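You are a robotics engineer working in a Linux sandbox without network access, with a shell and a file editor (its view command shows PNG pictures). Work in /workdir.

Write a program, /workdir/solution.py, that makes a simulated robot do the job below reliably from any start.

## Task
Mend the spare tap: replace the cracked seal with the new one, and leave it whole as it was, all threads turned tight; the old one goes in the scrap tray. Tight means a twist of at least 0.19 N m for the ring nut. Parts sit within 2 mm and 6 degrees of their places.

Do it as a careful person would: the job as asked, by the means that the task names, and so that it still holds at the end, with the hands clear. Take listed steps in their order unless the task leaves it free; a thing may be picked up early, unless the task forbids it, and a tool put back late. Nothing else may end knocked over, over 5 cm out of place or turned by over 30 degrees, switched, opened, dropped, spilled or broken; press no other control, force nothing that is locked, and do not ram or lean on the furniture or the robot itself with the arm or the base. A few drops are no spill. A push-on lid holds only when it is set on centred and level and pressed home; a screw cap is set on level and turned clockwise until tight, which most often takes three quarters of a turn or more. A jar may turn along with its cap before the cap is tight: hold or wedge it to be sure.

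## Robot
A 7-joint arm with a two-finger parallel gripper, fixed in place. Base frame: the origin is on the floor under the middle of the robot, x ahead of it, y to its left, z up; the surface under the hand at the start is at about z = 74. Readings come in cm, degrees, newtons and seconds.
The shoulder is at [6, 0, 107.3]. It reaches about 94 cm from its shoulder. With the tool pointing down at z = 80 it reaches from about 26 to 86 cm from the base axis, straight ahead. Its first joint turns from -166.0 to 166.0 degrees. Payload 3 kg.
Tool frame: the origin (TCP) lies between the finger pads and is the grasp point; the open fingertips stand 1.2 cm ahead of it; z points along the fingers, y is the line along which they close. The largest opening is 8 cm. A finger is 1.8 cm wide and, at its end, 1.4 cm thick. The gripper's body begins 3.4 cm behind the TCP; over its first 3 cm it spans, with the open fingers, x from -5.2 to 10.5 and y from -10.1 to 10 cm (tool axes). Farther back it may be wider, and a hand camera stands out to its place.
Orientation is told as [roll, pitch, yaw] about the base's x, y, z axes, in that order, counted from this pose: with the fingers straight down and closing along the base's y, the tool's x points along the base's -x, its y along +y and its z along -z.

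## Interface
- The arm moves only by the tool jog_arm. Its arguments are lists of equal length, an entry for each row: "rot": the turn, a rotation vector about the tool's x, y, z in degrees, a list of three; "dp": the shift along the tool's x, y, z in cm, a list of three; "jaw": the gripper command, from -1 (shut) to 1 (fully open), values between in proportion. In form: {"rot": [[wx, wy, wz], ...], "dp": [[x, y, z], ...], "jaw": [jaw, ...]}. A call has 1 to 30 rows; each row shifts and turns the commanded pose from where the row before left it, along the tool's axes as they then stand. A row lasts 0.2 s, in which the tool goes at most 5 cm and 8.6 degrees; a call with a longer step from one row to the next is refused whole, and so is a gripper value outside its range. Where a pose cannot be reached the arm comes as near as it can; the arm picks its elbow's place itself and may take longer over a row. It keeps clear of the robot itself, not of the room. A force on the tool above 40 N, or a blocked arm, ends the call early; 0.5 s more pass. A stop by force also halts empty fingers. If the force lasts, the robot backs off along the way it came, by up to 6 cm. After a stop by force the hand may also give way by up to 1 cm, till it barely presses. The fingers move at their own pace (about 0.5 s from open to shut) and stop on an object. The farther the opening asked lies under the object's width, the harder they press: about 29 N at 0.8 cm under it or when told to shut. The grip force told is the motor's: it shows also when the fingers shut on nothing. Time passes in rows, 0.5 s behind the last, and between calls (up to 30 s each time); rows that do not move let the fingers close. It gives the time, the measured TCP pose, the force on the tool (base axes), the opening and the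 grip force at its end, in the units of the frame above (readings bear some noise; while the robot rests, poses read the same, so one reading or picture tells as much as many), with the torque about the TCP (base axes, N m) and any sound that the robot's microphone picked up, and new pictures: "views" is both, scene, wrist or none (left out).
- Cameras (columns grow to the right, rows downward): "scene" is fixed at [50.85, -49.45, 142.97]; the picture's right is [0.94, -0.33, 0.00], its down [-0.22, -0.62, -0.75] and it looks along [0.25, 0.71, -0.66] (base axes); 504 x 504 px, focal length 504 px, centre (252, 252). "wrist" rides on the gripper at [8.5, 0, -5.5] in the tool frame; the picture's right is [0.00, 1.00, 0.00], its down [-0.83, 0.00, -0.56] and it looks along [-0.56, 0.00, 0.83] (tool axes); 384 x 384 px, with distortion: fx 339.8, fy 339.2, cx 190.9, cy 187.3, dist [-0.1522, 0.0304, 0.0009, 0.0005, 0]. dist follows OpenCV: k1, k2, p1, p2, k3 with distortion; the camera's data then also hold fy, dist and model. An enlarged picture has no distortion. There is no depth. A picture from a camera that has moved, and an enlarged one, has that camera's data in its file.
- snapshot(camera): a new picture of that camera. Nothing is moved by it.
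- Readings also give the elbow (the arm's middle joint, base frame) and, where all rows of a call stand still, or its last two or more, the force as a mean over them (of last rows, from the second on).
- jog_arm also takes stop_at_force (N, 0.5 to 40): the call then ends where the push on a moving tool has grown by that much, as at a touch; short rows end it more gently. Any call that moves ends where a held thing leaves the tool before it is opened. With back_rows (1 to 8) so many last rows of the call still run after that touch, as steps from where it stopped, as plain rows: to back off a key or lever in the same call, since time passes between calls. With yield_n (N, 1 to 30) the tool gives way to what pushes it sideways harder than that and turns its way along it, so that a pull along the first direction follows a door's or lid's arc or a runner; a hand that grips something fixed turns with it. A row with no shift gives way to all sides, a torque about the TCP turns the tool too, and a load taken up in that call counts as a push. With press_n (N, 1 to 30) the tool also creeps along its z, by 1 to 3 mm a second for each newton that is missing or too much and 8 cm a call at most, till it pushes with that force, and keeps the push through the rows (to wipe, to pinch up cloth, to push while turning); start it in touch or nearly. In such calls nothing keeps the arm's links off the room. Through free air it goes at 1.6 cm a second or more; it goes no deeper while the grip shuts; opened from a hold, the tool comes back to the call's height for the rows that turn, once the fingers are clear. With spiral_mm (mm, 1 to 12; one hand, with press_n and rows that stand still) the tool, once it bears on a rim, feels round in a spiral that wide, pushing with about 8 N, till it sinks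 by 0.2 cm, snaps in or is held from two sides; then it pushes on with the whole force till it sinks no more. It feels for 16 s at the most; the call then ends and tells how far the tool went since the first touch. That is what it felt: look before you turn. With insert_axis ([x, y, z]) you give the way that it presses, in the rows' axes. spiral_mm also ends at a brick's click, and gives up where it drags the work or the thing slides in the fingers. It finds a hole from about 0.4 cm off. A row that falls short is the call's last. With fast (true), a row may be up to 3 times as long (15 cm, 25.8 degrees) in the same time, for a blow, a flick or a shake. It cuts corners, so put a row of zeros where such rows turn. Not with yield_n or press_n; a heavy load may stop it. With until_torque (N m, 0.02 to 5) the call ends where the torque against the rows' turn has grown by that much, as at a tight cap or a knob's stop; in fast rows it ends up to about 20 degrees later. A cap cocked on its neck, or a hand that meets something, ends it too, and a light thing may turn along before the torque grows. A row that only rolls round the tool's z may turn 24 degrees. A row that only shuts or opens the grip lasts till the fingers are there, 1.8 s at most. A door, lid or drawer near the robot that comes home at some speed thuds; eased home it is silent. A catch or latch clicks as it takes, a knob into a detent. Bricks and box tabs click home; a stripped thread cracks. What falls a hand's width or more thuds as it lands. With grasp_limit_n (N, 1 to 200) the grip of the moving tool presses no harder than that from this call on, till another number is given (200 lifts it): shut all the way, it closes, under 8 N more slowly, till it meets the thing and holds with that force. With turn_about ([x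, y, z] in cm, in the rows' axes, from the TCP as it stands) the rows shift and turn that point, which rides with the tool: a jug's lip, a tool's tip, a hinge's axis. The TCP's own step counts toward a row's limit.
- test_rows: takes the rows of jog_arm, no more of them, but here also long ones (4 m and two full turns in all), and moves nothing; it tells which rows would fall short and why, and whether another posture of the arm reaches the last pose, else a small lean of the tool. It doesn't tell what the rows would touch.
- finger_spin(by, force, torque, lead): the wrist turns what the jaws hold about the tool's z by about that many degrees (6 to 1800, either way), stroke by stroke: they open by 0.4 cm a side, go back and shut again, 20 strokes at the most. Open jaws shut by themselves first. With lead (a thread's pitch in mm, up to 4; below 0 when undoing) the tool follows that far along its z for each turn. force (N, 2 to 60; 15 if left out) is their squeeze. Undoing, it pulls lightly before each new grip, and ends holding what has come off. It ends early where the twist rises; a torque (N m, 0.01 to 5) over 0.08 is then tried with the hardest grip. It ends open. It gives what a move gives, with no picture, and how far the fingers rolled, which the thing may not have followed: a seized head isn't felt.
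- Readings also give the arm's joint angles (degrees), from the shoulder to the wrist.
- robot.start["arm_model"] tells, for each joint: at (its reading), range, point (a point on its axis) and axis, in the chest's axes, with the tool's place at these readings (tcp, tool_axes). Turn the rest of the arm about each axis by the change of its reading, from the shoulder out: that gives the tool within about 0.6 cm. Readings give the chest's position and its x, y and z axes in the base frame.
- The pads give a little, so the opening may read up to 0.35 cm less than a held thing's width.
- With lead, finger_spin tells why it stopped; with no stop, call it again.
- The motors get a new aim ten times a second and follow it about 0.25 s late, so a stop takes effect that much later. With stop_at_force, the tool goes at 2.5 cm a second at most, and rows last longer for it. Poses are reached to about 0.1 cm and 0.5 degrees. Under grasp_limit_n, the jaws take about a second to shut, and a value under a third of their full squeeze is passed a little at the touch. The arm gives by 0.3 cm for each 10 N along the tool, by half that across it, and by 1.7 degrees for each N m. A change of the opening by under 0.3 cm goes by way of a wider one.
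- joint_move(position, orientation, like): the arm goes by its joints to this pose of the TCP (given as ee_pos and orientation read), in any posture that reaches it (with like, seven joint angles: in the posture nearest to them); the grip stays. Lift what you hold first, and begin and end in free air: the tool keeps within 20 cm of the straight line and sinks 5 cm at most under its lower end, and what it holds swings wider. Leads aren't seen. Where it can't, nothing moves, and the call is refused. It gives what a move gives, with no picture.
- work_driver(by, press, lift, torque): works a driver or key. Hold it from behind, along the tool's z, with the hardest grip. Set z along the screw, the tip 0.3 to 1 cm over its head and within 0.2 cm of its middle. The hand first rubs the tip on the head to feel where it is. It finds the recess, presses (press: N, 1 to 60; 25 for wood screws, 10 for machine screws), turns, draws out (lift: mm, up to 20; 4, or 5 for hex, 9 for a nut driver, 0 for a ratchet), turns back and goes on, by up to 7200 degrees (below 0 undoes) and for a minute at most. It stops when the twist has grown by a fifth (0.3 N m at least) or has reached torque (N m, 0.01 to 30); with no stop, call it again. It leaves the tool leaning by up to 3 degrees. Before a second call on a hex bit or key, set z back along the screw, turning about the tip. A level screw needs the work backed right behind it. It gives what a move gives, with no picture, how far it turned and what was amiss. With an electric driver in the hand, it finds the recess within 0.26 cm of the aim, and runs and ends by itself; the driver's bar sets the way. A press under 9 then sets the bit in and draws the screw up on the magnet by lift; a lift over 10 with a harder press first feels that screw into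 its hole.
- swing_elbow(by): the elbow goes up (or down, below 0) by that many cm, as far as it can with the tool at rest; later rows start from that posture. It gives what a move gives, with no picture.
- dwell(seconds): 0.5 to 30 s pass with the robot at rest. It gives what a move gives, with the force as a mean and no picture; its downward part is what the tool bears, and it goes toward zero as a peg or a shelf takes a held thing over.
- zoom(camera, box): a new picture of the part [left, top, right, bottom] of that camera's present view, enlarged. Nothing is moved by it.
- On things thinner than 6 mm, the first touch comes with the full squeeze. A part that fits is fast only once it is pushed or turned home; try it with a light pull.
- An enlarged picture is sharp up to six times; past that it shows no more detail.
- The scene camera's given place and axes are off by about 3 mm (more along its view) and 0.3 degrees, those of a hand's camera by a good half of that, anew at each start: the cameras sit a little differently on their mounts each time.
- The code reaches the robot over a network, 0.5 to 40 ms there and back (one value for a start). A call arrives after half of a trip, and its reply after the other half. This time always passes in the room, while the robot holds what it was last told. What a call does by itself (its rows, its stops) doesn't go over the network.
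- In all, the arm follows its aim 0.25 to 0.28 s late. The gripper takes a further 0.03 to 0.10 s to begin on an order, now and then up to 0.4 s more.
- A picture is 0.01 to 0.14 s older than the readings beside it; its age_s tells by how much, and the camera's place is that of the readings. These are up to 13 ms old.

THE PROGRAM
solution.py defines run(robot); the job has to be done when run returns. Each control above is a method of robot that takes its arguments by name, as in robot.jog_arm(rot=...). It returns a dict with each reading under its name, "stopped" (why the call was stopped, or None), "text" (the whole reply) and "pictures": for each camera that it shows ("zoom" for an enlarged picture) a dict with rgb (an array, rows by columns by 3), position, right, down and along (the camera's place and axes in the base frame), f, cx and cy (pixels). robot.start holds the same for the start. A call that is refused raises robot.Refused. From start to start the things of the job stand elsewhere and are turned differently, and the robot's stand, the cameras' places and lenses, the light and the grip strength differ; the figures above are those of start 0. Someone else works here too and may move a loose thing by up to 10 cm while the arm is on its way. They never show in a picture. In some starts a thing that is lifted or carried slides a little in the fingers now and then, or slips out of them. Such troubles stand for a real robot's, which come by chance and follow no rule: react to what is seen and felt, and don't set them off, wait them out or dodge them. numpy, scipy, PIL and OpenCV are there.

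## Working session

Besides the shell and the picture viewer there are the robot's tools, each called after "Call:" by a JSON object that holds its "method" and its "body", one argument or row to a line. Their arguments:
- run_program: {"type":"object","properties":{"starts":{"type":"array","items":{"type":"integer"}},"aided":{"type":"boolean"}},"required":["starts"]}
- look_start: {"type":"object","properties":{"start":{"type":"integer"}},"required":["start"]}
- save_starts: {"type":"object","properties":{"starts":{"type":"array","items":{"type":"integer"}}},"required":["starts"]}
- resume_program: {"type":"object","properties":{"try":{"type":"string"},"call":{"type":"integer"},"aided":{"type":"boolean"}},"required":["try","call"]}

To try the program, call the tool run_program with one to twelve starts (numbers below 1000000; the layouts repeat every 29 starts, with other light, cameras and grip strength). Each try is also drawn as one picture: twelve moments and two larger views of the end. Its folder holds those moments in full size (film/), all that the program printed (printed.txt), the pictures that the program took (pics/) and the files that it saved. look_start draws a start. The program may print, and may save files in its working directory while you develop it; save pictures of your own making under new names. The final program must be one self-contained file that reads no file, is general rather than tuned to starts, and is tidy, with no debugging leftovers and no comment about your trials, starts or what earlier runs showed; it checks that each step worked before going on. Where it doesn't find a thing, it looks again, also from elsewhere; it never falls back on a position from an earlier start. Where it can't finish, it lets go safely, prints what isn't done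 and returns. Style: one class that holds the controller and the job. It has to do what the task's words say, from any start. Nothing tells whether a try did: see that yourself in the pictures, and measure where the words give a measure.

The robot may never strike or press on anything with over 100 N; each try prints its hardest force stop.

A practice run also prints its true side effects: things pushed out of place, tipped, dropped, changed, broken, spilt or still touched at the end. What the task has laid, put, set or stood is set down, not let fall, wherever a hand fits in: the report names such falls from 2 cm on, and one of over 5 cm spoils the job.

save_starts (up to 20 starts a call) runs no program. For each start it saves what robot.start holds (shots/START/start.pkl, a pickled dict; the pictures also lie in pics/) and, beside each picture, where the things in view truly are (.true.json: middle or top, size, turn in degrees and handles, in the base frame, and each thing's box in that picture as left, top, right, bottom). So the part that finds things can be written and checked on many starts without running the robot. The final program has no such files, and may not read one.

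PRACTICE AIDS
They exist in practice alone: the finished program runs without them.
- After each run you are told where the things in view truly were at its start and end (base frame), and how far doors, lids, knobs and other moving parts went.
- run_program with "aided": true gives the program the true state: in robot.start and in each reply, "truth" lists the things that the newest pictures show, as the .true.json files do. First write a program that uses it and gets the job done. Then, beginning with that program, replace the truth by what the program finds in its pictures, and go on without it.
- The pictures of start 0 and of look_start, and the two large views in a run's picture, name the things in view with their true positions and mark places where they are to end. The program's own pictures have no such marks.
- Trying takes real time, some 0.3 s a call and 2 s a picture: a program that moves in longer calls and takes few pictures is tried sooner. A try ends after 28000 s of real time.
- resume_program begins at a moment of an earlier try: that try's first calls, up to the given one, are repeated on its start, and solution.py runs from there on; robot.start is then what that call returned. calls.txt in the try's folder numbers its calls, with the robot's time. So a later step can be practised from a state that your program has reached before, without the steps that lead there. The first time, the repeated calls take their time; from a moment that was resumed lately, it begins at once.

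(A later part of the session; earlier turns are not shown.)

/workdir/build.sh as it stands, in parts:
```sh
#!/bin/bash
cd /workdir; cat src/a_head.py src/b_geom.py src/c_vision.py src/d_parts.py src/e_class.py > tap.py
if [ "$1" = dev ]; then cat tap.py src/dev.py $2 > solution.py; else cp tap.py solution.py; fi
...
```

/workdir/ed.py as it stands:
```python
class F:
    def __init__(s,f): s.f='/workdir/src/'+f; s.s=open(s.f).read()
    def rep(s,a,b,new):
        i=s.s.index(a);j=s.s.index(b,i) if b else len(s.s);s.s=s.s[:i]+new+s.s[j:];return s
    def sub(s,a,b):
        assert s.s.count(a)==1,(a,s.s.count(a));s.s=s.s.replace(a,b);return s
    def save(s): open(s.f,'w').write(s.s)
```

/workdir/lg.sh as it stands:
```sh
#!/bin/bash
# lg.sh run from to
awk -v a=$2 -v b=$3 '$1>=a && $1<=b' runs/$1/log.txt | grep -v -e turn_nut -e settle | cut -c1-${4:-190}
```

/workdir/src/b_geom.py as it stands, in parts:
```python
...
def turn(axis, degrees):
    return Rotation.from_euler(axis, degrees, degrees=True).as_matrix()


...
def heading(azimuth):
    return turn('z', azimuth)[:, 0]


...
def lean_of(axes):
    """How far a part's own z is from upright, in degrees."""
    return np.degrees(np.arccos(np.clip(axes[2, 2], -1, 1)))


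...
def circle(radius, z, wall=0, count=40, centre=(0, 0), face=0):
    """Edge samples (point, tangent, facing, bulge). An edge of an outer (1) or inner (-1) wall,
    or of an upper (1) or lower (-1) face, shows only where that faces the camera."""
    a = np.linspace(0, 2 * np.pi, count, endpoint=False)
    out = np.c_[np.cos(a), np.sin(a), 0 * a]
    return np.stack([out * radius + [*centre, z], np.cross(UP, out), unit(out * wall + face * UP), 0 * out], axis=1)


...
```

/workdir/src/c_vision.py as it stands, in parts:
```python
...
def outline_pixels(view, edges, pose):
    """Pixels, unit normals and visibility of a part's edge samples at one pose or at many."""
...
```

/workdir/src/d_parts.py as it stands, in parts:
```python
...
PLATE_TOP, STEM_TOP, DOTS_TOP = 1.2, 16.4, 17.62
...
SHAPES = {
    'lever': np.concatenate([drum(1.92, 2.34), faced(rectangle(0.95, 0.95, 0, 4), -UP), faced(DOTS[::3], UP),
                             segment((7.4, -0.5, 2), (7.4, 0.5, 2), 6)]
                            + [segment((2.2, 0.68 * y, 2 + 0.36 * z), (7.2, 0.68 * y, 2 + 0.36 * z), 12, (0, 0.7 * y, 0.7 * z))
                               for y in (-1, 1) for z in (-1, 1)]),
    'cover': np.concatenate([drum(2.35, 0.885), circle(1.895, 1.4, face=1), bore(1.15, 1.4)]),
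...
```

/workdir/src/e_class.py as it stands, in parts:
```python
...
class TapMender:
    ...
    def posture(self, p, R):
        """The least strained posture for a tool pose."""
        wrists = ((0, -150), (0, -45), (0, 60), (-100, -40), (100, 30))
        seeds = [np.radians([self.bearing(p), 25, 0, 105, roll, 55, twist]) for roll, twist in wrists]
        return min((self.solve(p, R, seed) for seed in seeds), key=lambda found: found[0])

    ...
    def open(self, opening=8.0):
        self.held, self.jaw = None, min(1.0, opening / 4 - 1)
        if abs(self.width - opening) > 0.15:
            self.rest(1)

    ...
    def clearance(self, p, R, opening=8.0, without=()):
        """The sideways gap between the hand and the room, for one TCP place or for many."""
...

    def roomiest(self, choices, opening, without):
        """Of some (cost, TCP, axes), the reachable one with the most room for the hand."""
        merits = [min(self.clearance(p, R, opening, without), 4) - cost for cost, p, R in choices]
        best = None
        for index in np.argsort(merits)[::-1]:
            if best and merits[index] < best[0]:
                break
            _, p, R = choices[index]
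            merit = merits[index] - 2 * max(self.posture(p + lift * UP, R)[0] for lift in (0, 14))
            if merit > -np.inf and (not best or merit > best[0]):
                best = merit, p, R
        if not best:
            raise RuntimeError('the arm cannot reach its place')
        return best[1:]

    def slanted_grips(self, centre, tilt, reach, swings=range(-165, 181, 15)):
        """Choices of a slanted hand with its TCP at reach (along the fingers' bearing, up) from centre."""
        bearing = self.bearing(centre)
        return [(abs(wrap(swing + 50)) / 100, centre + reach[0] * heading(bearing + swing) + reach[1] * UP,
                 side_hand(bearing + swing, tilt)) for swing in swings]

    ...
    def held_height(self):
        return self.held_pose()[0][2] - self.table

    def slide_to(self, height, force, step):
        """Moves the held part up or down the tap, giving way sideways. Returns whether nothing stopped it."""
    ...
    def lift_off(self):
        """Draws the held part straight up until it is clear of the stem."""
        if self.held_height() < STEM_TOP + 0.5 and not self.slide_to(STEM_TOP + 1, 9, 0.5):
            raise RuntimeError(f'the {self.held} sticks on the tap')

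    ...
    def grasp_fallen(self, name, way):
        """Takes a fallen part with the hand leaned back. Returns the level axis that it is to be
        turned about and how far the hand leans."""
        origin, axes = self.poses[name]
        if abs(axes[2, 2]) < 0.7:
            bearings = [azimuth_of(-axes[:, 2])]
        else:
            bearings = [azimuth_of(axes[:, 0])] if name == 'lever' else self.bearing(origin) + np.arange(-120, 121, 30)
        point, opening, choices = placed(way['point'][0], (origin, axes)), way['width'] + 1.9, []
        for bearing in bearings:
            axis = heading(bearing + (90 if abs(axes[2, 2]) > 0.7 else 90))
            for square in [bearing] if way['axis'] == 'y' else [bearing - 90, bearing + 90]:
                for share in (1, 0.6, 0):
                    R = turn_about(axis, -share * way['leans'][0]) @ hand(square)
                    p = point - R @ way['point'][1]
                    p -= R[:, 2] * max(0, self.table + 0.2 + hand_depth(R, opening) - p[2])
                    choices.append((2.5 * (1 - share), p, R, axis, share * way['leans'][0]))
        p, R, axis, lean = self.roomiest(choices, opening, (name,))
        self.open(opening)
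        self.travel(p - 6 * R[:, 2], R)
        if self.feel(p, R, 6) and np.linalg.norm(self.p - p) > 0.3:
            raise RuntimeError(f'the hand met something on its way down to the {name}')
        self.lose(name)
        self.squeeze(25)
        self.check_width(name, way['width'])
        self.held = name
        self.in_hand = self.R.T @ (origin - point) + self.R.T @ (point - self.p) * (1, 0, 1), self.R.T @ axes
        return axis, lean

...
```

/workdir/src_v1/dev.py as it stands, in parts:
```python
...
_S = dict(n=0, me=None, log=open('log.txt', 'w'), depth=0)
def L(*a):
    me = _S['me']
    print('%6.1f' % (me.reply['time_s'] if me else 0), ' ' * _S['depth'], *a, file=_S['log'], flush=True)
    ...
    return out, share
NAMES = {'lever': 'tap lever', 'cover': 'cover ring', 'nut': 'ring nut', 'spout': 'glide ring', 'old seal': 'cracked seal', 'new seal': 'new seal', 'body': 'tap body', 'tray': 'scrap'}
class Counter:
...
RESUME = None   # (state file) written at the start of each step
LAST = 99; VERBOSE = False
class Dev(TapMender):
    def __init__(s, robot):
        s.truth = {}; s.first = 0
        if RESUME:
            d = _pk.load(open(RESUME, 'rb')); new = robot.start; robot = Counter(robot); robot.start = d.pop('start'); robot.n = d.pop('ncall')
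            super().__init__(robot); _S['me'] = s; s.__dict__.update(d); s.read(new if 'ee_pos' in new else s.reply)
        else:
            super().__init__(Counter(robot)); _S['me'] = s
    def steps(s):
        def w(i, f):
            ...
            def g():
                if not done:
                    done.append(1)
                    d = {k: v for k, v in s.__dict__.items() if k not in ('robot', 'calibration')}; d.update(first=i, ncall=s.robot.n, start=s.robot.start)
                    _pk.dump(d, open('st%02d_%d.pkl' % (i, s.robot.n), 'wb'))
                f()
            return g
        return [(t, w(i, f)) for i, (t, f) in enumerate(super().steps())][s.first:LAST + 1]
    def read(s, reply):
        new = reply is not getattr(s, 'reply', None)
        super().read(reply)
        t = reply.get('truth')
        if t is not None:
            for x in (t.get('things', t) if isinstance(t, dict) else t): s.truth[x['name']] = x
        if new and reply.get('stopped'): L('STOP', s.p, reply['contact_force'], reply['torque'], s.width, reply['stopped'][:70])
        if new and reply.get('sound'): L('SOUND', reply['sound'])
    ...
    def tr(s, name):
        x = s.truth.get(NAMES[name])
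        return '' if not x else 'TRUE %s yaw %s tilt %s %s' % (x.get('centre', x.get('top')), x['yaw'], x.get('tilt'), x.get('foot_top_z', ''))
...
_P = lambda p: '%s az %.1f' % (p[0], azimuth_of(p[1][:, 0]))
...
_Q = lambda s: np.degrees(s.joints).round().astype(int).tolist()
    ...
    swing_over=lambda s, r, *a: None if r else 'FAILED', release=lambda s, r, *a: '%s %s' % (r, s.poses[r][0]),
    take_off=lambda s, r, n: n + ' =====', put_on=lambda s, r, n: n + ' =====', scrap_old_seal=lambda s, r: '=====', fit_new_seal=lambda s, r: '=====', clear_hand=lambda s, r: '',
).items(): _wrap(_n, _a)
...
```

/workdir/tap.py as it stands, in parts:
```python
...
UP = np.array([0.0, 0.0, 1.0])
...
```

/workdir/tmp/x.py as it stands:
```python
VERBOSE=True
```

```bash
cd /workdir && PYTHONPATH=. python3 - <<'E'
from ed import F
F('e_class.py').rep("    def roomiest(", "    def slanted_grips", '''    def roomiest(self, choices, opening, without):
        """Of some (cost, TCP, axes, ...), the reachable one with the most room for the hand, less its cost."""
        merits = [min(self.clearance(p, R, opening, without), 4) - cost for cost, p, R, *_ in choices]
        best, most = None, -np.inf
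        for index in np.argsort(merits)[::-1]:
            if merits[index] <= most:
                break
            p, R = choices[index][1:3]
            merit = merits[index] - 2 * max(self.posture(p + lift * UP, R)[0] for lift in (0, 14))
            if merit > most:
                best, most = choices[index][1:], merit
        if best is None:
            raise RuntimeError('the arm cannot reach its place')
        return best

''').sub("axis = heading(bearing + (90 if abs(axes[2, 2]) > 0.7 else 90))", "axis = heading(bearing + 90)").save()
F('dev.py').sub("'spout': 'glide ring', 'old seal'", "'spout': 'tap spout', 'glide ring': 'glide ring', 'old seal'").sub("""    take_off=lambda s, r, n:""", """    new_things=lambda s, r, v: 'v%d %s' % (v['id'], [x.round(1).tolist() for x in r]),
    examine=lambda s, r, n, sp, re: '%s %s %s %s lean %.0f %s' % (n, sp, r, _P(s.poses[n]), lean_of(s.poses[n][1]), s.tr(n)),
    caught_on_tap=lambda s, r, n, v: '%s %s %s lean %.0f %s' % (n, r, _P(s.poses[n]), lean_of(s.poses[n][1]), s.tr(n)),
    grasp_fallen=lambda s, r, n, w: '%s %s w %.2f tcp %s F %s q %s' % (n, r, s.width, s.p, s.reply['contact_force'], _Q(s)),
    stand_up=lambda s, r, n: '%s %s' % (n, s.p), square_glide_ring=lambda s, r: '%s %s' % (r, s.tr('glide ring')),
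    dress_spout=lambda s, r: '%s' % s.dressed, squeeze=lambda s, r, f: '%s w %.2f' % (f, s.width) if VERBOSE else None,
    take_off=lambda s, r, n:""").sub("NAMES = {", """_pol = polish
def polish(views, edges, pose, spread):
    score, out = _pol(views, edges, pose, spread)
    _S.setdefault('pol', []).append('%.2f/%.0f' % (score, lean_of(out[1])))
    return score, out
_bm = best_match
def best_match(name, views, *a):
    _S['pol'] = []; out = _bm(name, views, *a)
    if out:
        for v in views:
            _S['k'] = _S.get('k', 0) + 1
            im = cv2.resize(v['rgb'], None, fx=1.5, fy=1.5, interpolation=cv2.INTER_CUBIC); px, n, sh = outline_pixels(v, SHAPES[name], out)
            for u in px[sh]: cv2.circle(im, tuple(((u + .5) * 1.5 - .5).round().astype(int).tolist()), 1, (255, 255, 0), -1)
            _Im.fromarray(im).save('o%03d.jpg' % _S['k'], quality=88)
    L('match', name, [v.get('id') for v in views], ' '.join(_S['pol']), 'o%03d' % _S['k'] if out else '')
    return out
NAMES = {""").save()
E
cat > res.sh <<'E'
#!/bin/bash
# res.sh statefile [LAST] [extra]
cd /workdir; echo "RESUME='/workdir/runs/$1'; LAST=${2:-99}; VERBOSE=${V:-False}" > tmp/x.py; [ -n "$3" ] && cat $3 >> tmp/x.py; ./build.sh dev tmp/x.py
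E
chmod +x res.sh; ls runs/024_start19/st* runs/024_start21/st* runs/024_start25/st* runs/025_start2/st*; cat runs/024_start19/printed.txt | head; ./res.sh 024_start19/st11_351.pkl
```

```text
runs/024_start19/st00_0.pkl
runs/024_start19/st01_33.pkl
runs/024_start19/st02_33.pkl
runs/024_start19/st03_54.pkl
runs/024_start19/st04_74.pkl
runs/024_start19/st05_134.pkl
runs/024_start19/st06_158.pkl
runs/024_start19/st07_183.pkl
runs/024_start19/st08_227.pkl
runs/024_start19/st09_260.pkl
runs/024_start19/st10_324.pkl
runs/024_start19/st11_351.pkl
runs/024_start21/st00_0.pkl
runs/024_start21/st01_33.pkl
runs/024_start21/st02_33.pkl
runs/024_start21/st03_53.pkl
runs/024_start21/st04_73.pkl
runs/024_start21/st05_130.pkl
runs/024_start25/st00_0.pkl
runs/024_start25/st01_31.pkl
runs/024_start25/st02_31.pkl
runs/024_start25/st03_54.pkl
runs/024_start25/st04_73.pkl
runs/024_start25/st05_128.pkl
runs/024_start25/st06_152.pkl
runs/024_start25/st07_178.pkl
runs/024_start25/st08_224.pkl
runs/025_start2/st00_0.pkl
runs/025_start2/st01_33.pkl
runs/025_start2/st02_33.pkl
Trying to put back the lever: the lever left the fingers
Trying to put back the lever: the lever is not to be seen
Trying to put back the lever: the lever is not to be seen
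Trying to put back the lever: the lever is not to be seen
Not done: put back the lever
```

Call:
{"method": "resume_program", "body": {
  "try": "024_start19",
  "call": 351,
  "aided": true
}}

```text
start 19: the program ran to its end; ended at 716 s after 80 calls; force stops 0; side effects: none; picture: runs/026_start19/film.png
truly, at the start (base frame, cm): tap body middle [72.3, 11.5, 82.2], turned -101.0 degrees; new seal middle [57.8, -0.7, 74.5], turned -98.0 degrees; tap spout middle [66.2, 12.7, 82.7], turned -101.0 degrees; glide ring middle [72.3, 11.5, 85.0], turned -101.0 degrees; cover ring middle [72.3, 11.5, 87.9], turned -101.0 degrees; tap lever middle [69.6, 12.1, 90.0], turned -101.0 degrees; ring nut middle [72.3, 11.5, 86.4], turned -101.0 degrees; cracked seal middle [72.3, 11.5, 79.0], turned -101.0 degrees; scrap top [54.6, 11.6, 74.4], turned 173.0 degrees
truly, at the end (base frame, cm): tap body middle [72.3, 11.5, 82.2], turned -102.0 degrees; new seal middle [72.4, 11.5, 79.0], turned 140.0 degrees; tap spout middle [66.3, 12.8, 82.7], turned -102.0 degrees; glide ring middle [72.4, 11.5, 85.0], turned -103.0 degrees; cover ring middle [72.3, 11.5, 87.9], turned -110.0 degrees; tap lever middle [69.6, 12.1, 90.0], turned -102.0 degrees; ring nut middle [72.3, 11.5, 86.4], turned -114.0 degrees; cracked seal middle [54.0, 12.0, 74.9], turned -86.0 degrees; scrap top [54.6, 11.6, 74.4], turned 173.0 degrees; leaflet middle [96.4, 7.3, 87.3], turned -90.0 degrees; scrap tray middle [54.6, 11.6, 75.2], turned 173.0 degrees
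Trying to put back the lever: the lever left the fingers
The tap is whole again with its new seal, and the old seal lies in the tray.
```

```bash
cd /workdir && cut -c1-220 runs/026_start19/log.txt
```

```text
 587.8    fit o001 v1 124 [66.35 29.53 74.01] az 168.3 lean 0.0 share 0.90
 587.8   confirm lever True [66.35 29.53 74.01] az 168.3 TRUE [63.6, 30.0, 75.4] yaw -102.0 tilt 0 [74.0, 76.8] 
 593.5   grasp lever err [-0.03 -0.01 -0.07] F [0.9, -0.2, -0.4] [-0.02  0.    1.53] pitch -0.1 w 3.90 q [26, 48, 0, 96, 1, 36, 37] clear 4.8 
 596.0    STOP [66.41 29.46 93.52] [-0.7, -0.8, 1.2] [0.04, -0.03, 0.04] 0.0 stopped in row 10: the held thing left the tool; the commanded pose is
 596.0    !! lower_onto_tap RuntimeError('the lever left the fingers')
 596.0   !! put_on RuntimeError('the lever left the fingers')
 598.3  clear_hand  
 602.5    new_things v2 [[75.8, 26.8, 74.0], [79.8, 54.2, 74.0], [96.7, 44.3, 74.0]] 
 609.9     match lever [3, 4] 0.45/0 0.57/180 0.26/90 0.24/90 o003
 609.9    examine lever [75.75 26.75 74.01] True [73.66 27.74 76.79] az -16.5 lean 180 TRUE [76.2, 26.9, 75.4] yaw -107.0 tilt 180 [74.0, 76.8] [10.0s]
 609.9   hunt lever [73.66 27.74 76.79] az -16.5 TRUE [76.2, 26.9, 75.4] yaw -107.0 tilt 180 [74.0, 76.8] [10.4s]
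 631.5    grasp_fallen lever (array([0.28, 0.96, 0.  ]), 30) w 3.89 tcp [73.5  27.82 75.77] F [0.0, 0.3, -0.1] q [36, 54, -16, 94, -35, 14, 78] 
 649.5    STOP [55.56 31.89 81.23] [-0.5, -0.2, 1.2] [0.02, 0.02, 0.01] 3.89 stopped in row 15: the force on the tool changed by as much as was ask
 659.2   stand_up lever [62.08 30.   80.03] [4.4s]
 664.5    new_things v5 [[56.8, 31.0, 74.0], [93.7, 43.2, 74.0]] 
 671.0     match lever [6, 7] 0.54/0 0.40/180 0.24/90 0.26/90 o005
 671.0    examine lever [56.75 31.   74.01] True [59.22 30.85 74.01] az 168.9 lean 0 TRUE [56.5, 31.4, 75.4] yaw -102.0 tilt 0 [74.0, 76.8] [10.3s]
 671.0   hunt lever [59.22 30.85 74.01] az 168.9 TRUE [56.5, 31.4, 75.4] yaw -102.0 tilt 0 [74.0, 76.8] [10.5s]
 686.3    fit o006 v8 124 [59.27 30.88 74.01] az 168.0 lean 0.0 share 0.91
 686.3   confirm lever True [59.27 30.88 74.01] az 168.0 TRUE [56.5, 31.4, 75.4] yaw -102.0 tilt 0 [74.0, 76.8] 
 692.6   grasp lever err [-0.04 -0.01  0.01] F [0.0, -0.4, 0.1] [-0.03  0.    1.61] pitch -0.3 w 3.91 q [30, 40, 0, 111, 1, 28, 42] clear 5.0 
 699.2     fit o007 v9 124 [72.38 11.56 92.47] az 168.4 lean 0.1 share 0.66
 699.2    measure_hold lever {} [-0.03 -0.05  1.6 ] pitch -0.3 w 3.91 -> [72.38 11.56 92.47] TRUE [69.6, 12.1, 93.9] yaw -102.0 tilt 0 [92.4, 95.3] 
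 706.5   lower_onto_tap [72.36 11.56 89.19] F [0.4, 0.4, -0.4] q [14, 32, -5, 98, 4, 50, 19] 
 708.6    STOP [72.41 11.63 90.41] [-0.4, 0.4, 0.1] [0.01, 0.02, 0.0] 3.91 stopped in row 8: the force on the tool changed by as much as was aske
 709.7    give_way False [72.41 11.63 90.41] F [-0.03, 0.02, 0.21] 
 709.7   press_home [72.43 11.59 88.8 ] F [-0.3, -0.2, 0.6] 
 712.6   release lever [72.43 11.59 88.8 ] 
 713.7     fit o008 v10 89 [72.37 11.6  74.01] az 168.6 lean 0.0 share 0.79
 713.7    inspect_tap [72.39 11.6  74.01] az 168.6 TRUE [72.3, 11.5, 82.2] yaw -102.0 tilt 0 [74.0, 90.4] 
 713.7    fit o009 v11 124 [72.29 11.66 88.81] az 168.4 lean 0.0 share 0.79
 713.7   seen_on_tap lever True [72.44 11.62 88.81] az 168.4 dz 0.00 TRUE [69.6, 12.1, 90.0] yaw -102.0 tilt 4 [88.3, 91.7] 
 713.7  put_on lever ===== 
 716.4  clear_hand  
```

View /workdir/runs/026_start19/film.png

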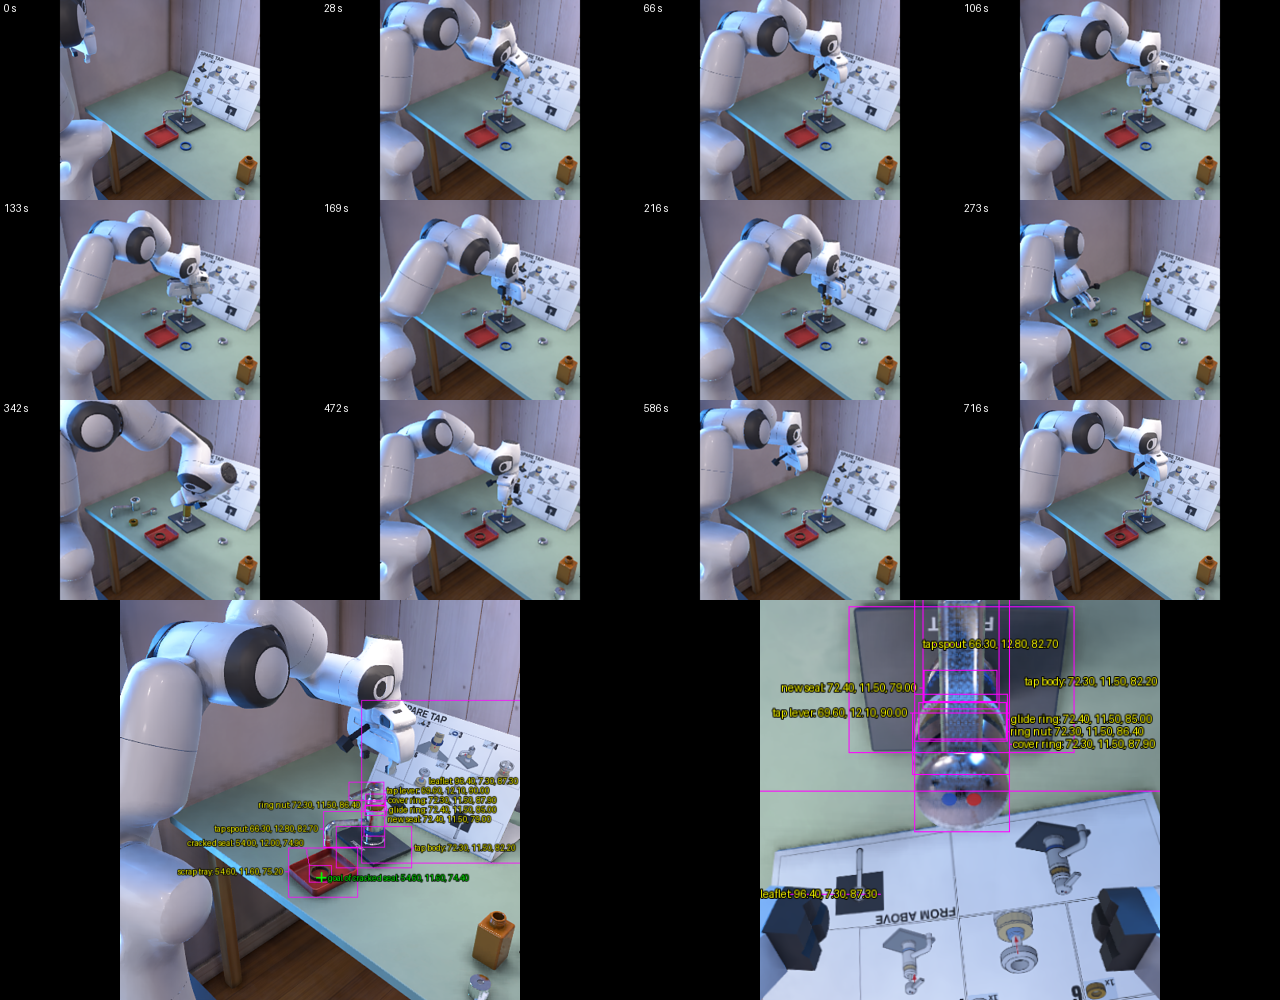

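```bash
cd /workdir && ./res.sh 024_start21/st05_130.pkl 5 && cat runs/024_start21/printed.txt | head -5; tail -n 3 runs/024_start21/calls.txt | cut -c1-200
```

```text
Trying to take off the spout: the spout left the fingers
Trying to take off the spout: the spout is not to be seen
Trying to take off the spout: the spout is not to be seen
Trying to take off the spout: the spout is not to be seen
Not done: take off the spout; put the old seal in the tray; fit the new seal; put back the spout; put back the nut; put back the cover; put back the lever
274 389.7 s zoom
275 391.0 s jog_arm
276 391.7 s jog_arm
```

Call:
{"method": "resume_program", "body": {
  "try": "024_start21",
  "call": 130,
  "aided": true
}}

```text
start 21: the program ran to its end; ended at 338 s after 68 calls; force stops 0; side effects: none; picture: runs/027_start21/film.png
truly, at the start (base frame, cm): tap body middle [77.6, -2.5, 82.2], turned -89.0 degrees; new seal middle [65.7, 7.3, 74.5], turned 8.0 degrees; tap spout middle [71.4, -2.7, 82.7], turned -89.0 degrees; glide ring middle [77.6, -2.5, 85.0], turned -89.0 degrees; cover ring middle [77.6, -2.5, 87.9], turned -89.0 degrees; tap lever middle [74.9, -2.6, 90.0], turned -89.0 degrees; ring nut middle [77.6, -2.5, 86.4], turned -89.0 degrees; cracked seal middle [77.6, -2.5, 79.0], turned -89.0 degrees; scrap top [63.1, -27.5, 74.4], turned 135.0 degrees
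truly, at the end (base frame, cm): tap body middle [77.6, -2.5, 82.2], turned -89.0 degrees; new seal middle [65.7, 7.3, 74.5], turned 8.0 degrees; tap spout middle [61.0, -6.8, 77.2], turned -129.0 degrees; glide ring middle [83.3, -10.2, 75.5], turned -59.0 degrees; cover ring middle [71.7, -18.5, 74.7], turned -86.0 degrees; tap lever middle [66.9, 23.5, 75.4], turned -89.0 degrees; ring nut middle [55.6, -10.4, 74.8], turned 169.0 degrees; cracked seal middle [77.7, -2.5, 79.0], turned -87.0 degrees; scrap top [63.1, -27.5, 74.4], turned 135.0 degrees; scrap tray middle [63.1, -27.5, 75.2], turned 135.0 degrees; soap bottle middle [65.0, -44.0, 79.4], turned -90.0 degrees; leaflet middle [97.6, 2.2, 87.3], turned -95.0 degrees; pump collar middle [56.0, -47.0, 75.4], turned -90.0 degrees
Trying to take off the spout: the spout left the fingers
The tap is whole again with its new seal, and the old seal lies in the tray.
```

```bash
cd /workdir && cut -c1-220 runs/027_start21/log.txt
```

```text
 238.9     fit o001 v1 91 [77.64 -2.64 74.02] az -178.5 lean 0.0 share 0.92
 238.9     fit o002 v2 40 [77.6  -2.64 74.02] az -178.5 lean 0.0 share 0.90
 238.9    inspect_tap [77.6  -2.64 74.02] az -178.5 TRUE [77.6, -2.5, 82.2] yaw -89.0 tilt 0 [74.0, 90.4] 
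 238.9    fit o003 v2 98 [77.52 -2.62 79.56] az -178.5 lean 0.0 share 0.83
 238.9    fit o004 v3 48 [77.52 -2.62 79.56] az -177.5 lean 0.0 share 0.59
 238.9   seen_on_tap spout True [77.52 -2.62 79.56] az -177.5 dz 0.05 TRUE [71.4, -2.7, 82.6] yaw -89.0 tilt 2 [79.0, 86.1] 
 253.6   grasp spout err [-0.08 -0.05  0.02] F [-0.5, 0.4, 0.1] [ 3.81 -0.    5.09] pitch 16.3 w 1.81 q [-18, 36, 14, 112, -19, 18, -173] clear 11.0 
 259.2   STOP [72.52 -2.92 95.02] [0.3, -0.3, -0.7] [0.0, 0.01, 0.04] 0.02 stopped in row 24: the held thing left the tool; the commanded pose is
 259.2   !! take_off RuntimeError('the spout left the fingers')
 261.2  clear_hand  
 267.0     fit o005 v4 91 [77.65 -2.61 74.02] az -178.6 lean 0.0 share 0.71
 267.0     fit o006 v5 40 [77.63 -2.6  74.02] az -178.6 lean 0.0 share 0.90
 267.0    inspect_tap [77.63 -2.6  74.02] az -178.6 TRUE [77.6, -2.5, 82.2] yaw -89.0 tilt 0 [74.0, 90.4] 
 267.0    fit o007 v5 98 [77.67 -2.62 79.71] az -178.6 lean 0.0 share 0.39
 271.6     fit o008 v7 90 [77.59 -2.61 74.02] az -178.7 lean 0.0 share 0.84
 271.6     fit o009 v8 40 [77.61 -2.59 74.02] az -178.7 lean 0.0 share 0.82
 271.6    inspect_tap [77.61 -2.59 74.02] az -178.7 TRUE [77.6, -2.5, 82.2] yaw -89.0 tilt 0 [74.0, 90.4] 
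 271.6    fit o010 v8 98 [77.62 -2.61 79.85] az -178.7 lean 0.0 share 0.41
 277.7     fit o011 v10 90 [77.69 -2.56 74.02] az -178.7 lean 0.0 share 0.74
 277.7     fit o012 v11 40 [77.64 -2.61 74.02] az -178.7 lean 0.0 share 0.90
 277.7    inspect_tap [77.64 -2.61 74.02] az -178.7 TRUE [77.6, -2.5, 82.2] yaw -89.0 tilt 0 [74.0, 90.4] 
 277.7    fit o013 v11 97 [77.65 -2.63 79.41] az -178.7 lean 0.0 share 0.36
 277.7     match spout [9, 12] 0.39/0 0.43/4 o015
 277.7    caught_on_tap spout True [77.06 -2.62 83.7 ] az -179.4 lean 0 TRUE [71.2, -2.7, 86.3] yaw -89.0 tilt 7 [82.0, 90.6] [4.4s]
 277.7   seen_on_tap spout True [77.06 -2.62 83.7 ] az -179.4 dz 4.18 TRUE [71.2, -2.7, 86.3] yaw -89.0 tilt 7 [82.0, 90.6] [5.9s]
 296.9   grasp spout err [ 0.04 -0.02  0.04] F [0.3, -0.3, -1.3] [3.73 0.   5.05] pitch 15.8 w 1.79 q [-17, 30, 14, 114, -14, 22, -174] clear 13.5 
 300.7   parking_place ('[ 65.64 -10.61  74.02] az 140.6', 'clear 6.5') 
 311.8   STOP [61.72 -7.51 78.47] [-0.4, -0.2, 0.4] [-0.02, 0.0, 0.02] 1.82 stopped in row 12: the force on the tool changed by as much as was ask
 314.6   release spout [ 65.59 -10.61  74.62] 
 320.9    new_things v13 [[61.0, -7.4, 74.0], [82.5, -12.8, 74.0], [102.2, -24.3, 74.0]] 
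 327.1     match spout [14, 15] 0.64/0 0.33/90 0.35/90 o017
 327.1    examine spout [60.98 -7.45 74.02] True [ 65.74 -10.8   74.02] az 140.6 lean 0 TRUE [61.0, -6.8, 77.2] yaw -129.0 tilt 0 [74.0, 80.4] [9.8s]
 327.1   hunt spout [ 65.74 -10.8   74.02] az 140.6 TRUE [61.0, -6.8, 77.2] yaw -129.0 tilt 0 [74.0, 80.4] [10.1s]
 327.1  take_off spout ===== 
 337.9  clear_hand  
```

```bash
cd /workdir && V=True ./res.sh 024_start21/st05_130.pkl 8
```

```text
(no output)
```

Call:
{"method": "resume_program", "body": {
  "try": "024_start21",
  "call": 130,
  "aided": true
}}

```text
start 21: the program ran to its end; ended at 493 s after 174 calls; force stops 0; side effects: none; picture: runs/028_start21/film.png
truly, at the start (base frame, cm): tap body middle [77.6, -2.5, 82.2], turned -89.0 degrees; new seal middle [65.7, 7.3, 74.5], turned 8.0 degrees; tap spout middle [71.4, -2.7, 82.7], turned -89.0 degrees; glide ring middle [77.6, -2.5, 85.0], turned -89.0 degrees; cover ring middle [77.6, -2.5, 87.9], turned -89.0 degrees; tap lever middle [74.9, -2.6, 90.0], turned -89.0 degrees; ring nut middle [77.6, -2.5, 86.4], turned -89.0 degrees; cracked seal middle [77.6, -2.5, 79.0], turned -89.0 degrees; scrap top [63.1, -27.5, 74.4], turned 135.0 degrees
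truly, at the end (base frame, cm): tap body middle [77.6, -2.5, 82.2], turned -89.0 degrees; new seal middle [77.6, -2.5, 79.0], turned 16.0 degrees; tap spout middle [71.4, -2.7, 82.7], turned -88.0 degrees; glide ring middle [77.6, -2.5, 85.0], turned -87.0 degrees; cover ring middle [71.7, -18.5, 74.7], turned -86.0 degrees; tap lever middle [66.9, 23.5, 75.4], turned -89.0 degrees; ring nut middle [55.6, -10.4, 74.8], turned 169.0 degrees; cracked seal middle [63.0, -27.4, 74.9], turned -87.0 degrees; scrap top [63.2, -27.5, 74.4], turned 135.0 degrees; leaflet middle [97.5, 2.2, 87.3], turned -95.0 degrees; scrap tray middle [63.2, -27.5, 75.2], turned 135.0 degrees
Trying to put the old seal in the tray: the old seal left the fingers
Trying to put the old seal in the tray: the old seal sticks on the tap
The tap is whole again with its new seal, and the old seal lies in the tray.
```

```bash
cd /workdir && ls runs/028_start21/st*; ./lg.sh 028_start21 327 9999 220 | grep -v ' fit o' | tail -n 60
```

```text
runs/028_start21/st05_130.pkl
runs/028_start21/st06_154.pkl
runs/028_start21/st07_223.pkl
runs/028_start21/st08_272.pkl
 333.4   measure_hold old seal {} [-0.72 -0.01  0.78] pitch 67.9 w 5.04 -> [55.48 25.22 80.95] TRUE [55.7, 25.2, 81.4] yaw -51.0 tilt 24 [79.6, 83.3] 
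 339.4   STOP [55.63 25.47 75.91] [-0.5, 0.5, 0.7] [-0.02, -0.01, 0.03] 5.04 stopped in row 11: the force on the tool changed by as much as was ask
 342.2   release old seal [55.64 25.49 74.84] 
 342.2   confirm old seal True [55.58 25.53 74.02] az 157.8 TRUE [55.6, 25.6, 74.5] yaw -50.0 tilt 0 [74.0, 75.0] 
 345.8  clear_hand  [1.8s]
 353.4   confirm old seal True [55.59 25.54 74.02] az 157.8 TRUE [55.6, 25.6, 74.5] yaw -50.0 tilt 0 [74.0, 75.0] 
 360.4    squeeze 12 w 5.04 
 360.4   grasp old seal err [-0.01  0.01 -0.  ] F [0.4, 0.3, -0.6] [-1.03 -0.    1.34] pitch 45.0 w 5.04 q [36, 36, -2, 122, -88, 40, -33] clear 4.6 
 371.2   follow_tray 0.5 [ 63.05 -27.54  74.  ] az 135.2 TRUE [63.1, -27.5, 74.4] yaw 135.0 tilt None  
 371.2   measure_hold old seal {} [-1.07  0.    1.33] pitch 45.8 w 5.04 -> [ 63.01 -27.52  92.12] TRUE [63.1, -27.5, 92.6] yaw -89.0 tilt 10 [91.6, 93.7] 
 379.1   STOP [ 62.96 -27.51  76.09] [-0.4, 0.7, 0.4] [-0.02, 0.01, -0.02] 5.04 stopped in row 16: the force on the tool changed by as much as was ask
 381.9   release old seal [ 62.91 -27.4   74.38] 
 381.9   confirm old seal True [ 63.01 -27.53  74.42] az 0.0 TRUE [63.0, -27.4, 74.9] yaw -87.0 tilt 0 [74.4, 75.4] 
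 381.9  scrap_old_seal ===== [4.9s]
 386.7   inspect_tap [77.62 -2.61 74.02] az -178.5 TRUE [77.6, -2.5, 82.2] yaw -89.0 tilt 0 [74.0, 90.4] 
 394.2   confirm new seal True [65.66  7.21 74.02] az 0.0 TRUE [65.7, 7.3, 74.5] yaw 8.0 tilt 0 [74.0, 75.0] 
 401.2    squeeze 10 w 5.00 
 401.2   grasp new seal err [-0.    0.03  0.03] F [0.1, 0.0, 0.2] [-1.04  0.    1.37] pitch 45.0 w 5.00 q [19, 42, -4, 110, -67, 47, -40] clear 3.2 
 407.5    measure_hold new seal {} [-1.04 -0.01  1.36] pitch 45.0 w 5.00 -> [77.5  -2.59 92.33] TRUE [77.5, -2.5, 92.8] yaw 14.0 tilt 2 [92.3, 93.4] 
 418.8    give_way True [77.54 -2.37 86.52] F [-0.42, -0.41, -0.2] 
 420.1   lower_onto_tap [77.67 -2.62 83.6 ] F [-3.4, 0.3, 1.0] q [10, 42, -7, 96, -63, 42, -64] 
 421.3   squeeze 4 w 5.02 
 427.7   squeeze 8 w 4.98 
 431.4   give_way True [77.32 -1.97 85.06] F [-0.64, -1.24, 0.77] 
 436.4    STOP [77.28 -1.99 80.67] [0.5, 0.0, 0.2] [-0.01, -0.01, 0.01] 4.98 stopped in row 6: the force on the tool changed by as much as was aske
 437.6    give_way False [77.29 -1.99 80.7 ] F [0.07, 0.03, -0.28] 
 437.6   press_home [77.62 -2.62 79.21] F [0.2, 0.0, 0.8] 
 440.4   release new seal [77.62 -2.62 79.21] 
 445.4    inspect_tap [77.6  -2.62 74.02] az -178.5 TRUE [77.6, -2.5, 82.2] yaw -89.0 tilt 0 [74.0, 90.4] 
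 445.4   seen_on_tap new seal True [77.6  -2.62 78.54] az -178.5 dz 0.02 TRUE [77.6, -2.5, 79.0] yaw 16.0 tilt 0 [78.5, 79.5] 
 445.4  fit_new_seal ===== [4.3s]
 454.3   confirm spout True [ 65.59 -10.51  74.02] az 141.1 TRUE [60.7, -6.6, 77.2] yaw -128.0 tilt 0 [74.0, 80.4] 
 460.7    squeeze 200 w 1.86 
 460.7   grasp spout err [ 0.01  0.01 -0.  ] F [-0.2, 0.0, -0.6] [3.75 0.   5.04] pitch 16.1 w 1.86 q [0, 32, -10, 130, -31, 7, -119] clear 6.5 
 466.5    measure_hold spout {} [ 3.42 -0.03  5.45] pitch 19.6 w 1.83 -> [77.4  -2.53 91.99] TRUE [71.4, -2.6, 95.5] yaw -88.0 tilt 3 [91.8, 99.2] 
 476.0    give_way False [72.57 -2.79 88.91] F [-0.01, -0.02, -1.95] 
 479.1   lower_onto_tap [77.52 -2.64 79.7 ] F [1.1, -0.5, -2.2] q [-9, 34, 6, 115, -13, 12, -175] 
 480.9    STOP [72.52 -2.76 83.5 ] [-0.5, 0.3, -0.1] [0.03, 0.0, 0.01] 1.83 stopped in row 6: the force on the tool changed by as much as was aske
 482.0    give_way False [72.52 -2.76 83.5 ] F [0.33, -0.14, -0.08] 
 482.0   press_home [77.57 -2.65 79.51] F [0.4, 0.7, 0.6] 
 484.8   release spout [77.57 -2.65 79.51] 
 491.0    inspect_tap [77.61 -2.64 74.02] az -178.5 TRUE [77.6, -2.5, 82.2] yaw -89.0 tilt 0 [74.0, 90.4] 
 491.0   seen_on_tap spout True [77.55 -2.68 79.54] az -174.9 dz 0.02 TRUE [71.4, -2.7, 82.7] yaw -88.0 tilt 0 [79.4, 85.9] 
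 491.0  put_on spout ===== 
 492.9  clear_hand  
```

```bash
cd /workdir && ./lg.sh 028_start21 0 333 220 | grep -v ' fit o' 
```

```text
 238.7    inspect_tap [77.63 -2.61 74.02] az -178.5 TRUE [77.6, -2.5, 82.2] yaw -89.0 tilt 0 [74.0, 90.4] 
 238.7   seen_on_tap spout True [77.55 -2.6  79.57] az -177.7 dz 0.06 TRUE [71.4, -2.7, 82.6] yaw -89.0 tilt 2 [79.0, 86.1] 
 252.6    squeeze 200 w 1.84 
 252.6   grasp spout err [-0.01  0.02 -0.07] F [0.0, -0.2, 2.7] [3.79 0.   4.97] pitch 16.0 w 1.84 q [-18, 36, 14, 112, -18, 18, -172] clear 11.0 
 257.9   parking_place ('[ 65.63 -10.61  74.02] az 142.4', 'clear 6.5') 
 263.7   measure_hold spout {} [ 3.86 -0.04  5.08] pitch 15.9 w 1.84 -> [ 65.68 -10.75  79.96] TRUE [60.7, -6.9, 83.0] yaw -128.0 tilt 2 [79.6, 86.5] 
 269.5   STOP [61.56 -7.39 77.94] [-0.1, -0.1, -2.8] [0.04, 0.0, 0.0] 1.84 stopped in row 8: the force on the tool changed by as much as was aske
 272.4   release spout [ 65.61 -10.48  74.1 ] 
 272.4   confirm spout True [ 65.6  -10.49  74.02] az 141.3 TRUE [60.7, -6.6, 77.2] yaw -128.0 tilt 0 [74.0, 80.4] 
 272.4  take_off spout ===== 
 278.1    inspect_tap [77.59 -2.61 74.02] az -178.5 TRUE [77.6, -2.5, 82.2] yaw -89.0 tilt 0 [74.0, 90.4] 
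 278.1   seen_on_tap old seal True [77.62 -2.56 78.63] az -178.5 dz 0.11 TRUE [77.7, -2.4, 79.0] yaw -88.0 tilt 0 [78.5, 79.5] 
 292.3    squeeze 12 w 5.04 
 292.3   grasp old seal err [ 0.04 -0.05 -0.  ] F [-0.2, 0.1, 0.2] [-0.68  0.    0.68] pitch 70.4 w 5.04 q [13, 54, -4, 90, -90, 62, -38] clear 3.0 
 294.4   STOP [77.39 -2.21 82.79] [-1.2, 1.4, 5.7] [0.0, 0.1, 0.0] 3.89 stopped in row 8: the held thing left the tool; the commanded pose is 
 294.4   !! scrap_old_seal RuntimeError('the old seal left the fingers')
 298.7  clear_hand  
 303.3    inspect_tap [77.61 -2.62 74.02] az -178.5 TRUE [77.6, -2.5, 82.2] yaw -89.0 tilt 0 [74.0, 90.4] 
 303.3   seen_on_tap old seal True [77.58 -2.6  78.41] az -178.5 dz -0.11 TRUE [77.6, -2.5, 79.0] yaw -89.0 tilt 0 [78.5, 79.5] 
 317.8    squeeze 12 w 5.04 
 317.8   grasp old seal err [-0.   -0.01  0.03] F [0.7, -1.1, 0.5] [-0.69 -0.    0.74] pitch 70.2 w 5.04 q [13, 54, -4, 90, -90, 62, -38] clear 3.0 
 321.4   STOP [77.35 -2.21 86.15] [0.3, -0.3, -1.1] [-0.05, -0.02, 0.01] 5.04 stopped in row 15: the force on the tool changed by as much as was ask
 322.5   give_way False [77.34 -2.21 86.13] F [-0.03, 0.0, -0.09] 
 322.5   !! scrap_old_seal RuntimeError('the old seal sticks on the tap')
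 325.7   parking_place ('[55.61 25.38 75.13] az 157.8', 'clear 5.7') 
```

```bash
cd /workdir && PYTHONPATH=. python3 - <<'E'
from ed import F
F('e_class.py').sub("""        if self.held_height() < STEM_TOP + 0.5 and not self.slide_to(STEM_TOP + 1, 9, 0.5):
""","""        if self.held_height() < STEM_TOP + 0.5 and not any(self.slide_to(STEM_TOP + 1, 9, 0.5) for _ in range(3)):
""").save()
F('dev.py').sub("""                    done.append(1)
                    d = {k: v for k, v in s.__dict__.items() if k not in ('robot', 'calibration')}; d.update(first=i, ncall=s.robot.n, start=s.robot.start)
                    _pk.dump(d, open('st%02d_%d.pkl' % (i, s.robot.n), 'wb'))
""","""                    done.append(1); _S['i'] = i; s.save(i)
""").sub("    def read(s, reply):", """    def save(s, i):
        d = {k: v for k, v in s.__dict__.items() if k not in ('robot', 'calibration')}; d.update(first=i, ncall=s.robot.n, start=s.robot.start)
        _pk.dump(d, open('st%02d_%d.pkl' % (i, s.robot.n), 'wb'))
    def read(s, reply):""").sub("clear_hand=lambda s, r: '',", "clear_hand=lambda s, r: s.save(_S['i']) or '',").sub("s.read(new if 'ee_pos' in new else s.reply)", "s.read(new if 'ee_pos' in new else s.reply); PATCH(s)").sub("LAST = 99; VERBOSE = False", "LAST = 99; VERBOSE = False; PATCH = lambda s: None").save()
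E
sed -n '138,150p' runs/027_start21/calls.txt; tail -n 2 runs/027_start21/calls.txt
```

```text
138 244.0 s joint_move
139 245.1 s jog_arm
140 246.0 s jog_arm
141 247.0 s jog_arm
142 250.7 s jog_arm
143 251.4 s jog_arm
144 252.1 s jog_arm
145 253.6 s jog_arm
146 259.2 s jog_arm
147 260.1 s jog_arm
148 261.2 s jog_arm
149 261.9 s jog_arm
150 265.9 s joint_move
197 337.2 s jog_arm
198 337.9 s jog_arm
```

```bash
cd /workdir && cat > tmp/p1.py <<'E'
def PATCH(s):
    s.first = 6; s.dressed = False; s.poses['spout'] = (np.array([65.74, -10.8, 74.02]), turn('z', 140.6))
E
V=True ./res.sh 024_start21/st05_130.pkl 8 tmp/p1.py
```

```text
(no output)
```

Call:
{"method": "resume_program", "body": {
  "try": "027_start21",
  "call": 198,
  "aided": true
}}

```text
start 21: the program ran to its end; ended at 688 s after 212 calls; force stops 0; side effects: none; picture: runs/029_start21/film.png
truly, at the start (base frame, cm): tap body middle [77.6, -2.5, 82.2], turned -89.0 degrees; new seal middle [65.7, 7.3, 74.5], turned 8.0 degrees; tap spout middle [71.4, -2.7, 82.7], turned -89.0 degrees; glide ring middle [77.6, -2.5, 85.0], turned -89.0 degrees; cover ring middle [77.6, -2.5, 87.9], turned -89.0 degrees; tap lever middle [74.9, -2.6, 90.0], turned -89.0 degrees; ring nut middle [77.6, -2.5, 86.4], turned -89.0 degrees; cracked seal middle [77.6, -2.5, 79.0], turned -89.0 degrees; scrap top [63.1, -27.5, 74.4], turned 135.0 degrees
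truly, at the end (base frame, cm): tap body middle [77.6, -2.5, 82.2], turned -89.0 degrees; new seal middle [77.7, -2.5, 79.0], turned 28.0 degrees; tap spout middle [71.4, -2.6, 82.7], turned -89.0 degrees; glide ring middle [77.6, -2.4, 85.0], turned -88.0 degrees; cover ring middle [71.7, -18.5, 74.7], turned -86.0 degrees; tap lever middle [66.9, 23.5, 75.4], turned -89.0 degrees; ring nut middle [55.6, -10.4, 74.8], turned 169.0 degrees; cracked seal middle [62.8, -26.8, 74.9], turned -98.0 degrees; scrap top [63.1, -27.5, 74.4], turned 135.0 degrees; leaflet middle [97.5, 2.2, 87.3], turned -95.0 degrees; scrap tray middle [63.1, -27.5, 75.2], turned 135.0 degrees
Trying to fit the new seal: the new seal stands proud of its seat
The tap is whole again with its new seal, and the old seal lies in the tray.
```

```bash
cd /workdir && ls runs/029_start21/st*; cat runs/029_start21/log.txt | grep -v ' fit o' | sed -n '/fit_new_seal/,$p' | cut -c1-210 | head -n 70
```

```text
runs/029_start21/st06_130.pkl
runs/029_start21/st07_155.pkl
runs/029_start21/st07_212.pkl
runs/029_start21/st08_261.pkl
runs/029_start21/st08_342.pkl
 441.2   !! fit_new_seal RuntimeError('the new seal stands proud of its seat')
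 446.1   parking_place ('[55.63 25.39 75.12] az 158.0', 'clear 5.7') 
 453.9   measure_hold new seal {} [-1.2   0.04  1.21] pitch 65.7 w 4.99 -> [55.77 25.28 81.2 ] TRUE [56.0, 25.3, 81.7] yaw 58.0 tilt 21 [80.1, 83.3] 
 459.4   STOP [55.72 25.46 76.72] [-0.3, -0.9, -0.8] [-0.01, 0.02, 0.01] 4.99 stopped in row 7: the force on the tool changed by as much as was aske
 462.2   release new seal [55.59 25.48 75.02] 
 462.2   confirm new seal True [55.4  25.54 74.02] az 158.0 TRUE [55.4, 25.7, 74.5] yaw 57.0 tilt 0 [74.0, 75.0] 
 465.9  clear_hand  [2.6s]
 470.1   inspect_tap [77.6  -2.64 74.02] az -178.5 TRUE [77.6, -2.5, 82.2] yaw -89.0 tilt 0 [74.0, 90.4] 
 479.5   confirm new seal True [55.39 25.54 74.02] az 158.0 TRUE [55.4, 25.7, 74.5] yaw 57.0 tilt 0 [74.0, 75.0] 
 483.0    settle [-0.19, 0.04, -0.01] [[0.04, -0.03, 0.02]]
 485.3    squeeze 10 w 5.05 
 485.3   grasp new seal err [ 0.04 -0.04  0.01] F [0.6, -0.1, -0.2] [-1.08 -0.    1.31] pitch 44.9 w 5.05 q [38, 36, -3, 122, -88, 39, -32] clear 4.4 
 493.9    measure_hold new seal {} [-1.13 -0.01  1.28] pitch 45.6 w 5.05 -> [77.58 -2.56 92.3 ] TRUE [77.6, -2.5, 92.8] yaw 28.0 tilt 0 [92.3, 93.3] 
 495.4    settle [-0.01, 0.06, 1.08] [[-0.02, 0.06, 0.06]]
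 501.7    settle [0.05, 0.0, 0.33] [[0.05, 0.0, 0.14], [-0.0, -0.07, 0.04], [-0.06, -0.02, -0.04], [-0.07, 0.01, 0.08], [-0.05, -0.04, 0.05]]
 505.9    give_way False [77.53 -2.41 86.44] F [-0.07, -0.39, -0.3] 
 507.1   lower_onto_tap [77.61 -2.52 83.68] F [-0.5, -0.9, 0.2] q [15, 42, -13, 96, -60, 40, -64] 
 508.3   squeeze 4 w 5.06 
 514.5   squeeze 8 w 5.03 
 518.2   give_way True [77.31 -1.96 85.15] F [-0.21, -0.39, 0.1] 
 524.5    STOP [77.31 -2.03 79.98] [-0.5, -0.1, -0.2] [-0.01, -0.01, -0.01] 5.03 stopped in row 12: the force on the tool changed by as much as was ask
 525.6    give_way False [77.34 -1.98 79.98] F [-0.74, -0.56, 0.35] 
 525.6   press_home [77.64 -2.52 78.43] F [-0.9, -0.9, 0.8] 
 528.4   release new seal [77.64 -2.52 78.43] 
 534.9    inspect_tap [77.61 -2.63 74.02] az -178.4 TRUE [77.6, -2.5, 82.2] yaw -89.0 tilt 0 [74.0, 90.4] 
 534.9   seen_on_tap new seal True [77.64 -2.64 78.7 ] az -178.4 dz 0.19 TRUE [77.7, -2.5, 79.0] yaw 28.0 tilt 0 [78.5, 79.5] 
 534.9  fit_new_seal ===== [6.4s]
 548.7     settle [0.07, -0.03, -0.01] [[0.04, -0.04, -0.02]]
 549.6     squeeze 200 w 1.86 
 549.6    grasp spout err [ 0.04 -0.02 -0.  ] F [-0.7, -0.2, 0.8] [ 3.73 -0.    5.  ] pitch 15.8 w 1.86 q [-1, 32, -9, 129, -31, 7, -118] clear 6.0 
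 549.6    parking_place ('[55.61 25.37 74.02] az 80.6', 'clear 6.0') [1.6s]
 565.8    STOP [56.33 30.26 77.84] [0.2, -0.4, -1.5] [0.02, -0.03, 0.02] 1.86 stopped in row 17: the force on the tool changed by as much as was ask
 568.6    release spout [55.52 25.37 74.04] 
 573.1     new_things v20 [[55.8, 31.8, 74.0], [92.4, 34.9, 74.0]] 
 579.9      match spout [21, 22] 0.53/0 0.32/90 0.31/90 o021
 579.9     examine spout [55.75 31.75 74.02] True [55.4  25.35 74.02] az 79.4 lean 0 TRUE [56.5, 31.5, 77.2] yaw 171.0 tilt 0 [74.0, 80.4] [12.4s]
 579.9    hunt spout [55.4  25.35 74.02] az 79.4 TRUE [56.5, 31.5, 77.2] yaw 171.0 tilt 0 [74.0, 80.4] [12.8s]
 579.9   dress_spout False [15.5s]
 603.0     squeeze 15 w 5.08 
 610.5     squeeze 15 w 5.05 
 616.7     squeeze 15 w 5.03 
 622.6     squeeze 15 w 5.05 
 630.1     squeeze 15 w 5.05 
 632.8    square_glide_ring True TRUE [55.4, 25.5, 79.5] yaw 174.0 tilt 0 [79.0, 80.0] 
 632.8   dress_spout True 
 640.9   confirm spout True [55.34 25.37 74.02] az 82.9 TRUE [56.5, 31.6, 77.2] yaw 170.0 tilt 0 [74.0, 80.4] 
 646.7    squeeze 200 w 1.85 
 646.7   grasp spout err [ 0.05 -0.07 -0.04] F [0.2, -0.1, 1.4] [3.73 0.   4.96] pitch 15.8 w 1.85 q [35, 38, -1, 109, -16, 45, -37] clear 6.9 
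 654.8    measure_hold spout {} [3.68 0.01 5.03] pitch 16.3 w 1.85 -> [77.58 -2.64 92.43] TRUE [71.4, -2.7, 95.7] yaw -89.0 tilt 1 [92.4, 98.9] 
 657.0    settle [-0.0, 0.01, 1.25] [[-0.07, 0.0, 0.03]]
 662.4    settle [0.01, -0.06, 0.13] [[-0.06, 0.02, 0.05], [0.01, 0.03, -0.03], [0.02, -0.04, 0.06], [0.03, -0.02, -0.04]]
 666.4    give_way False [72.63 -2.76 88.64] F [0.19, 0.17, -1.94] 
 669.5   lower_onto_tap [77.62 -2.63 79.78] F [3.4, 0.7, -2.5] q [-7, 34, 5, 113, -5, 17, -181] [1.5s]
 671.7    STOP [72.64 -2.75 83.24] [-0.7, 0.2, 0.5] [-0.07, 0.01, 0.01] 1.85 stopped in row 8: the force on the tool changed by as much as was aske
 674.1    give_way True [72.65 -2.76 83.24] F [0.51, 0.65, 0.13] 
 675.6    STOP [72.64 -2.75 83.24] [-1.1, 0.6, 0.7] [-0.04, -0.04, 0.0] 1.85 stopped in row 5: the force on the tool changed by as much as was aske
 676.8    give_way False [72.64 -2.75 83.24] F [-0.01, 0.25, 0.67] 
 676.8   press_home [77.59 -2.63 79.46] F [-0.1, 1.1, 0.1] 
 679.6   release spout [77.59 -2.63 79.46] 
 685.9    inspect_tap [77.61 -2.61 74.02] az -178.5 TRUE [77.6, -2.5, 82.2] yaw -89.0 tilt 0 [74.0, 90.4] 
 685.9   seen_on_tap spout True [77.56 -2.55 79.64] az -174.2 dz 0.12 TRUE [71.4, -2.6, 82.7] yaw -89.0 tilt 1 [79.3, 86.0] 
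 685.9  put_on spout ===== 
 688.1  clear_hand  
```

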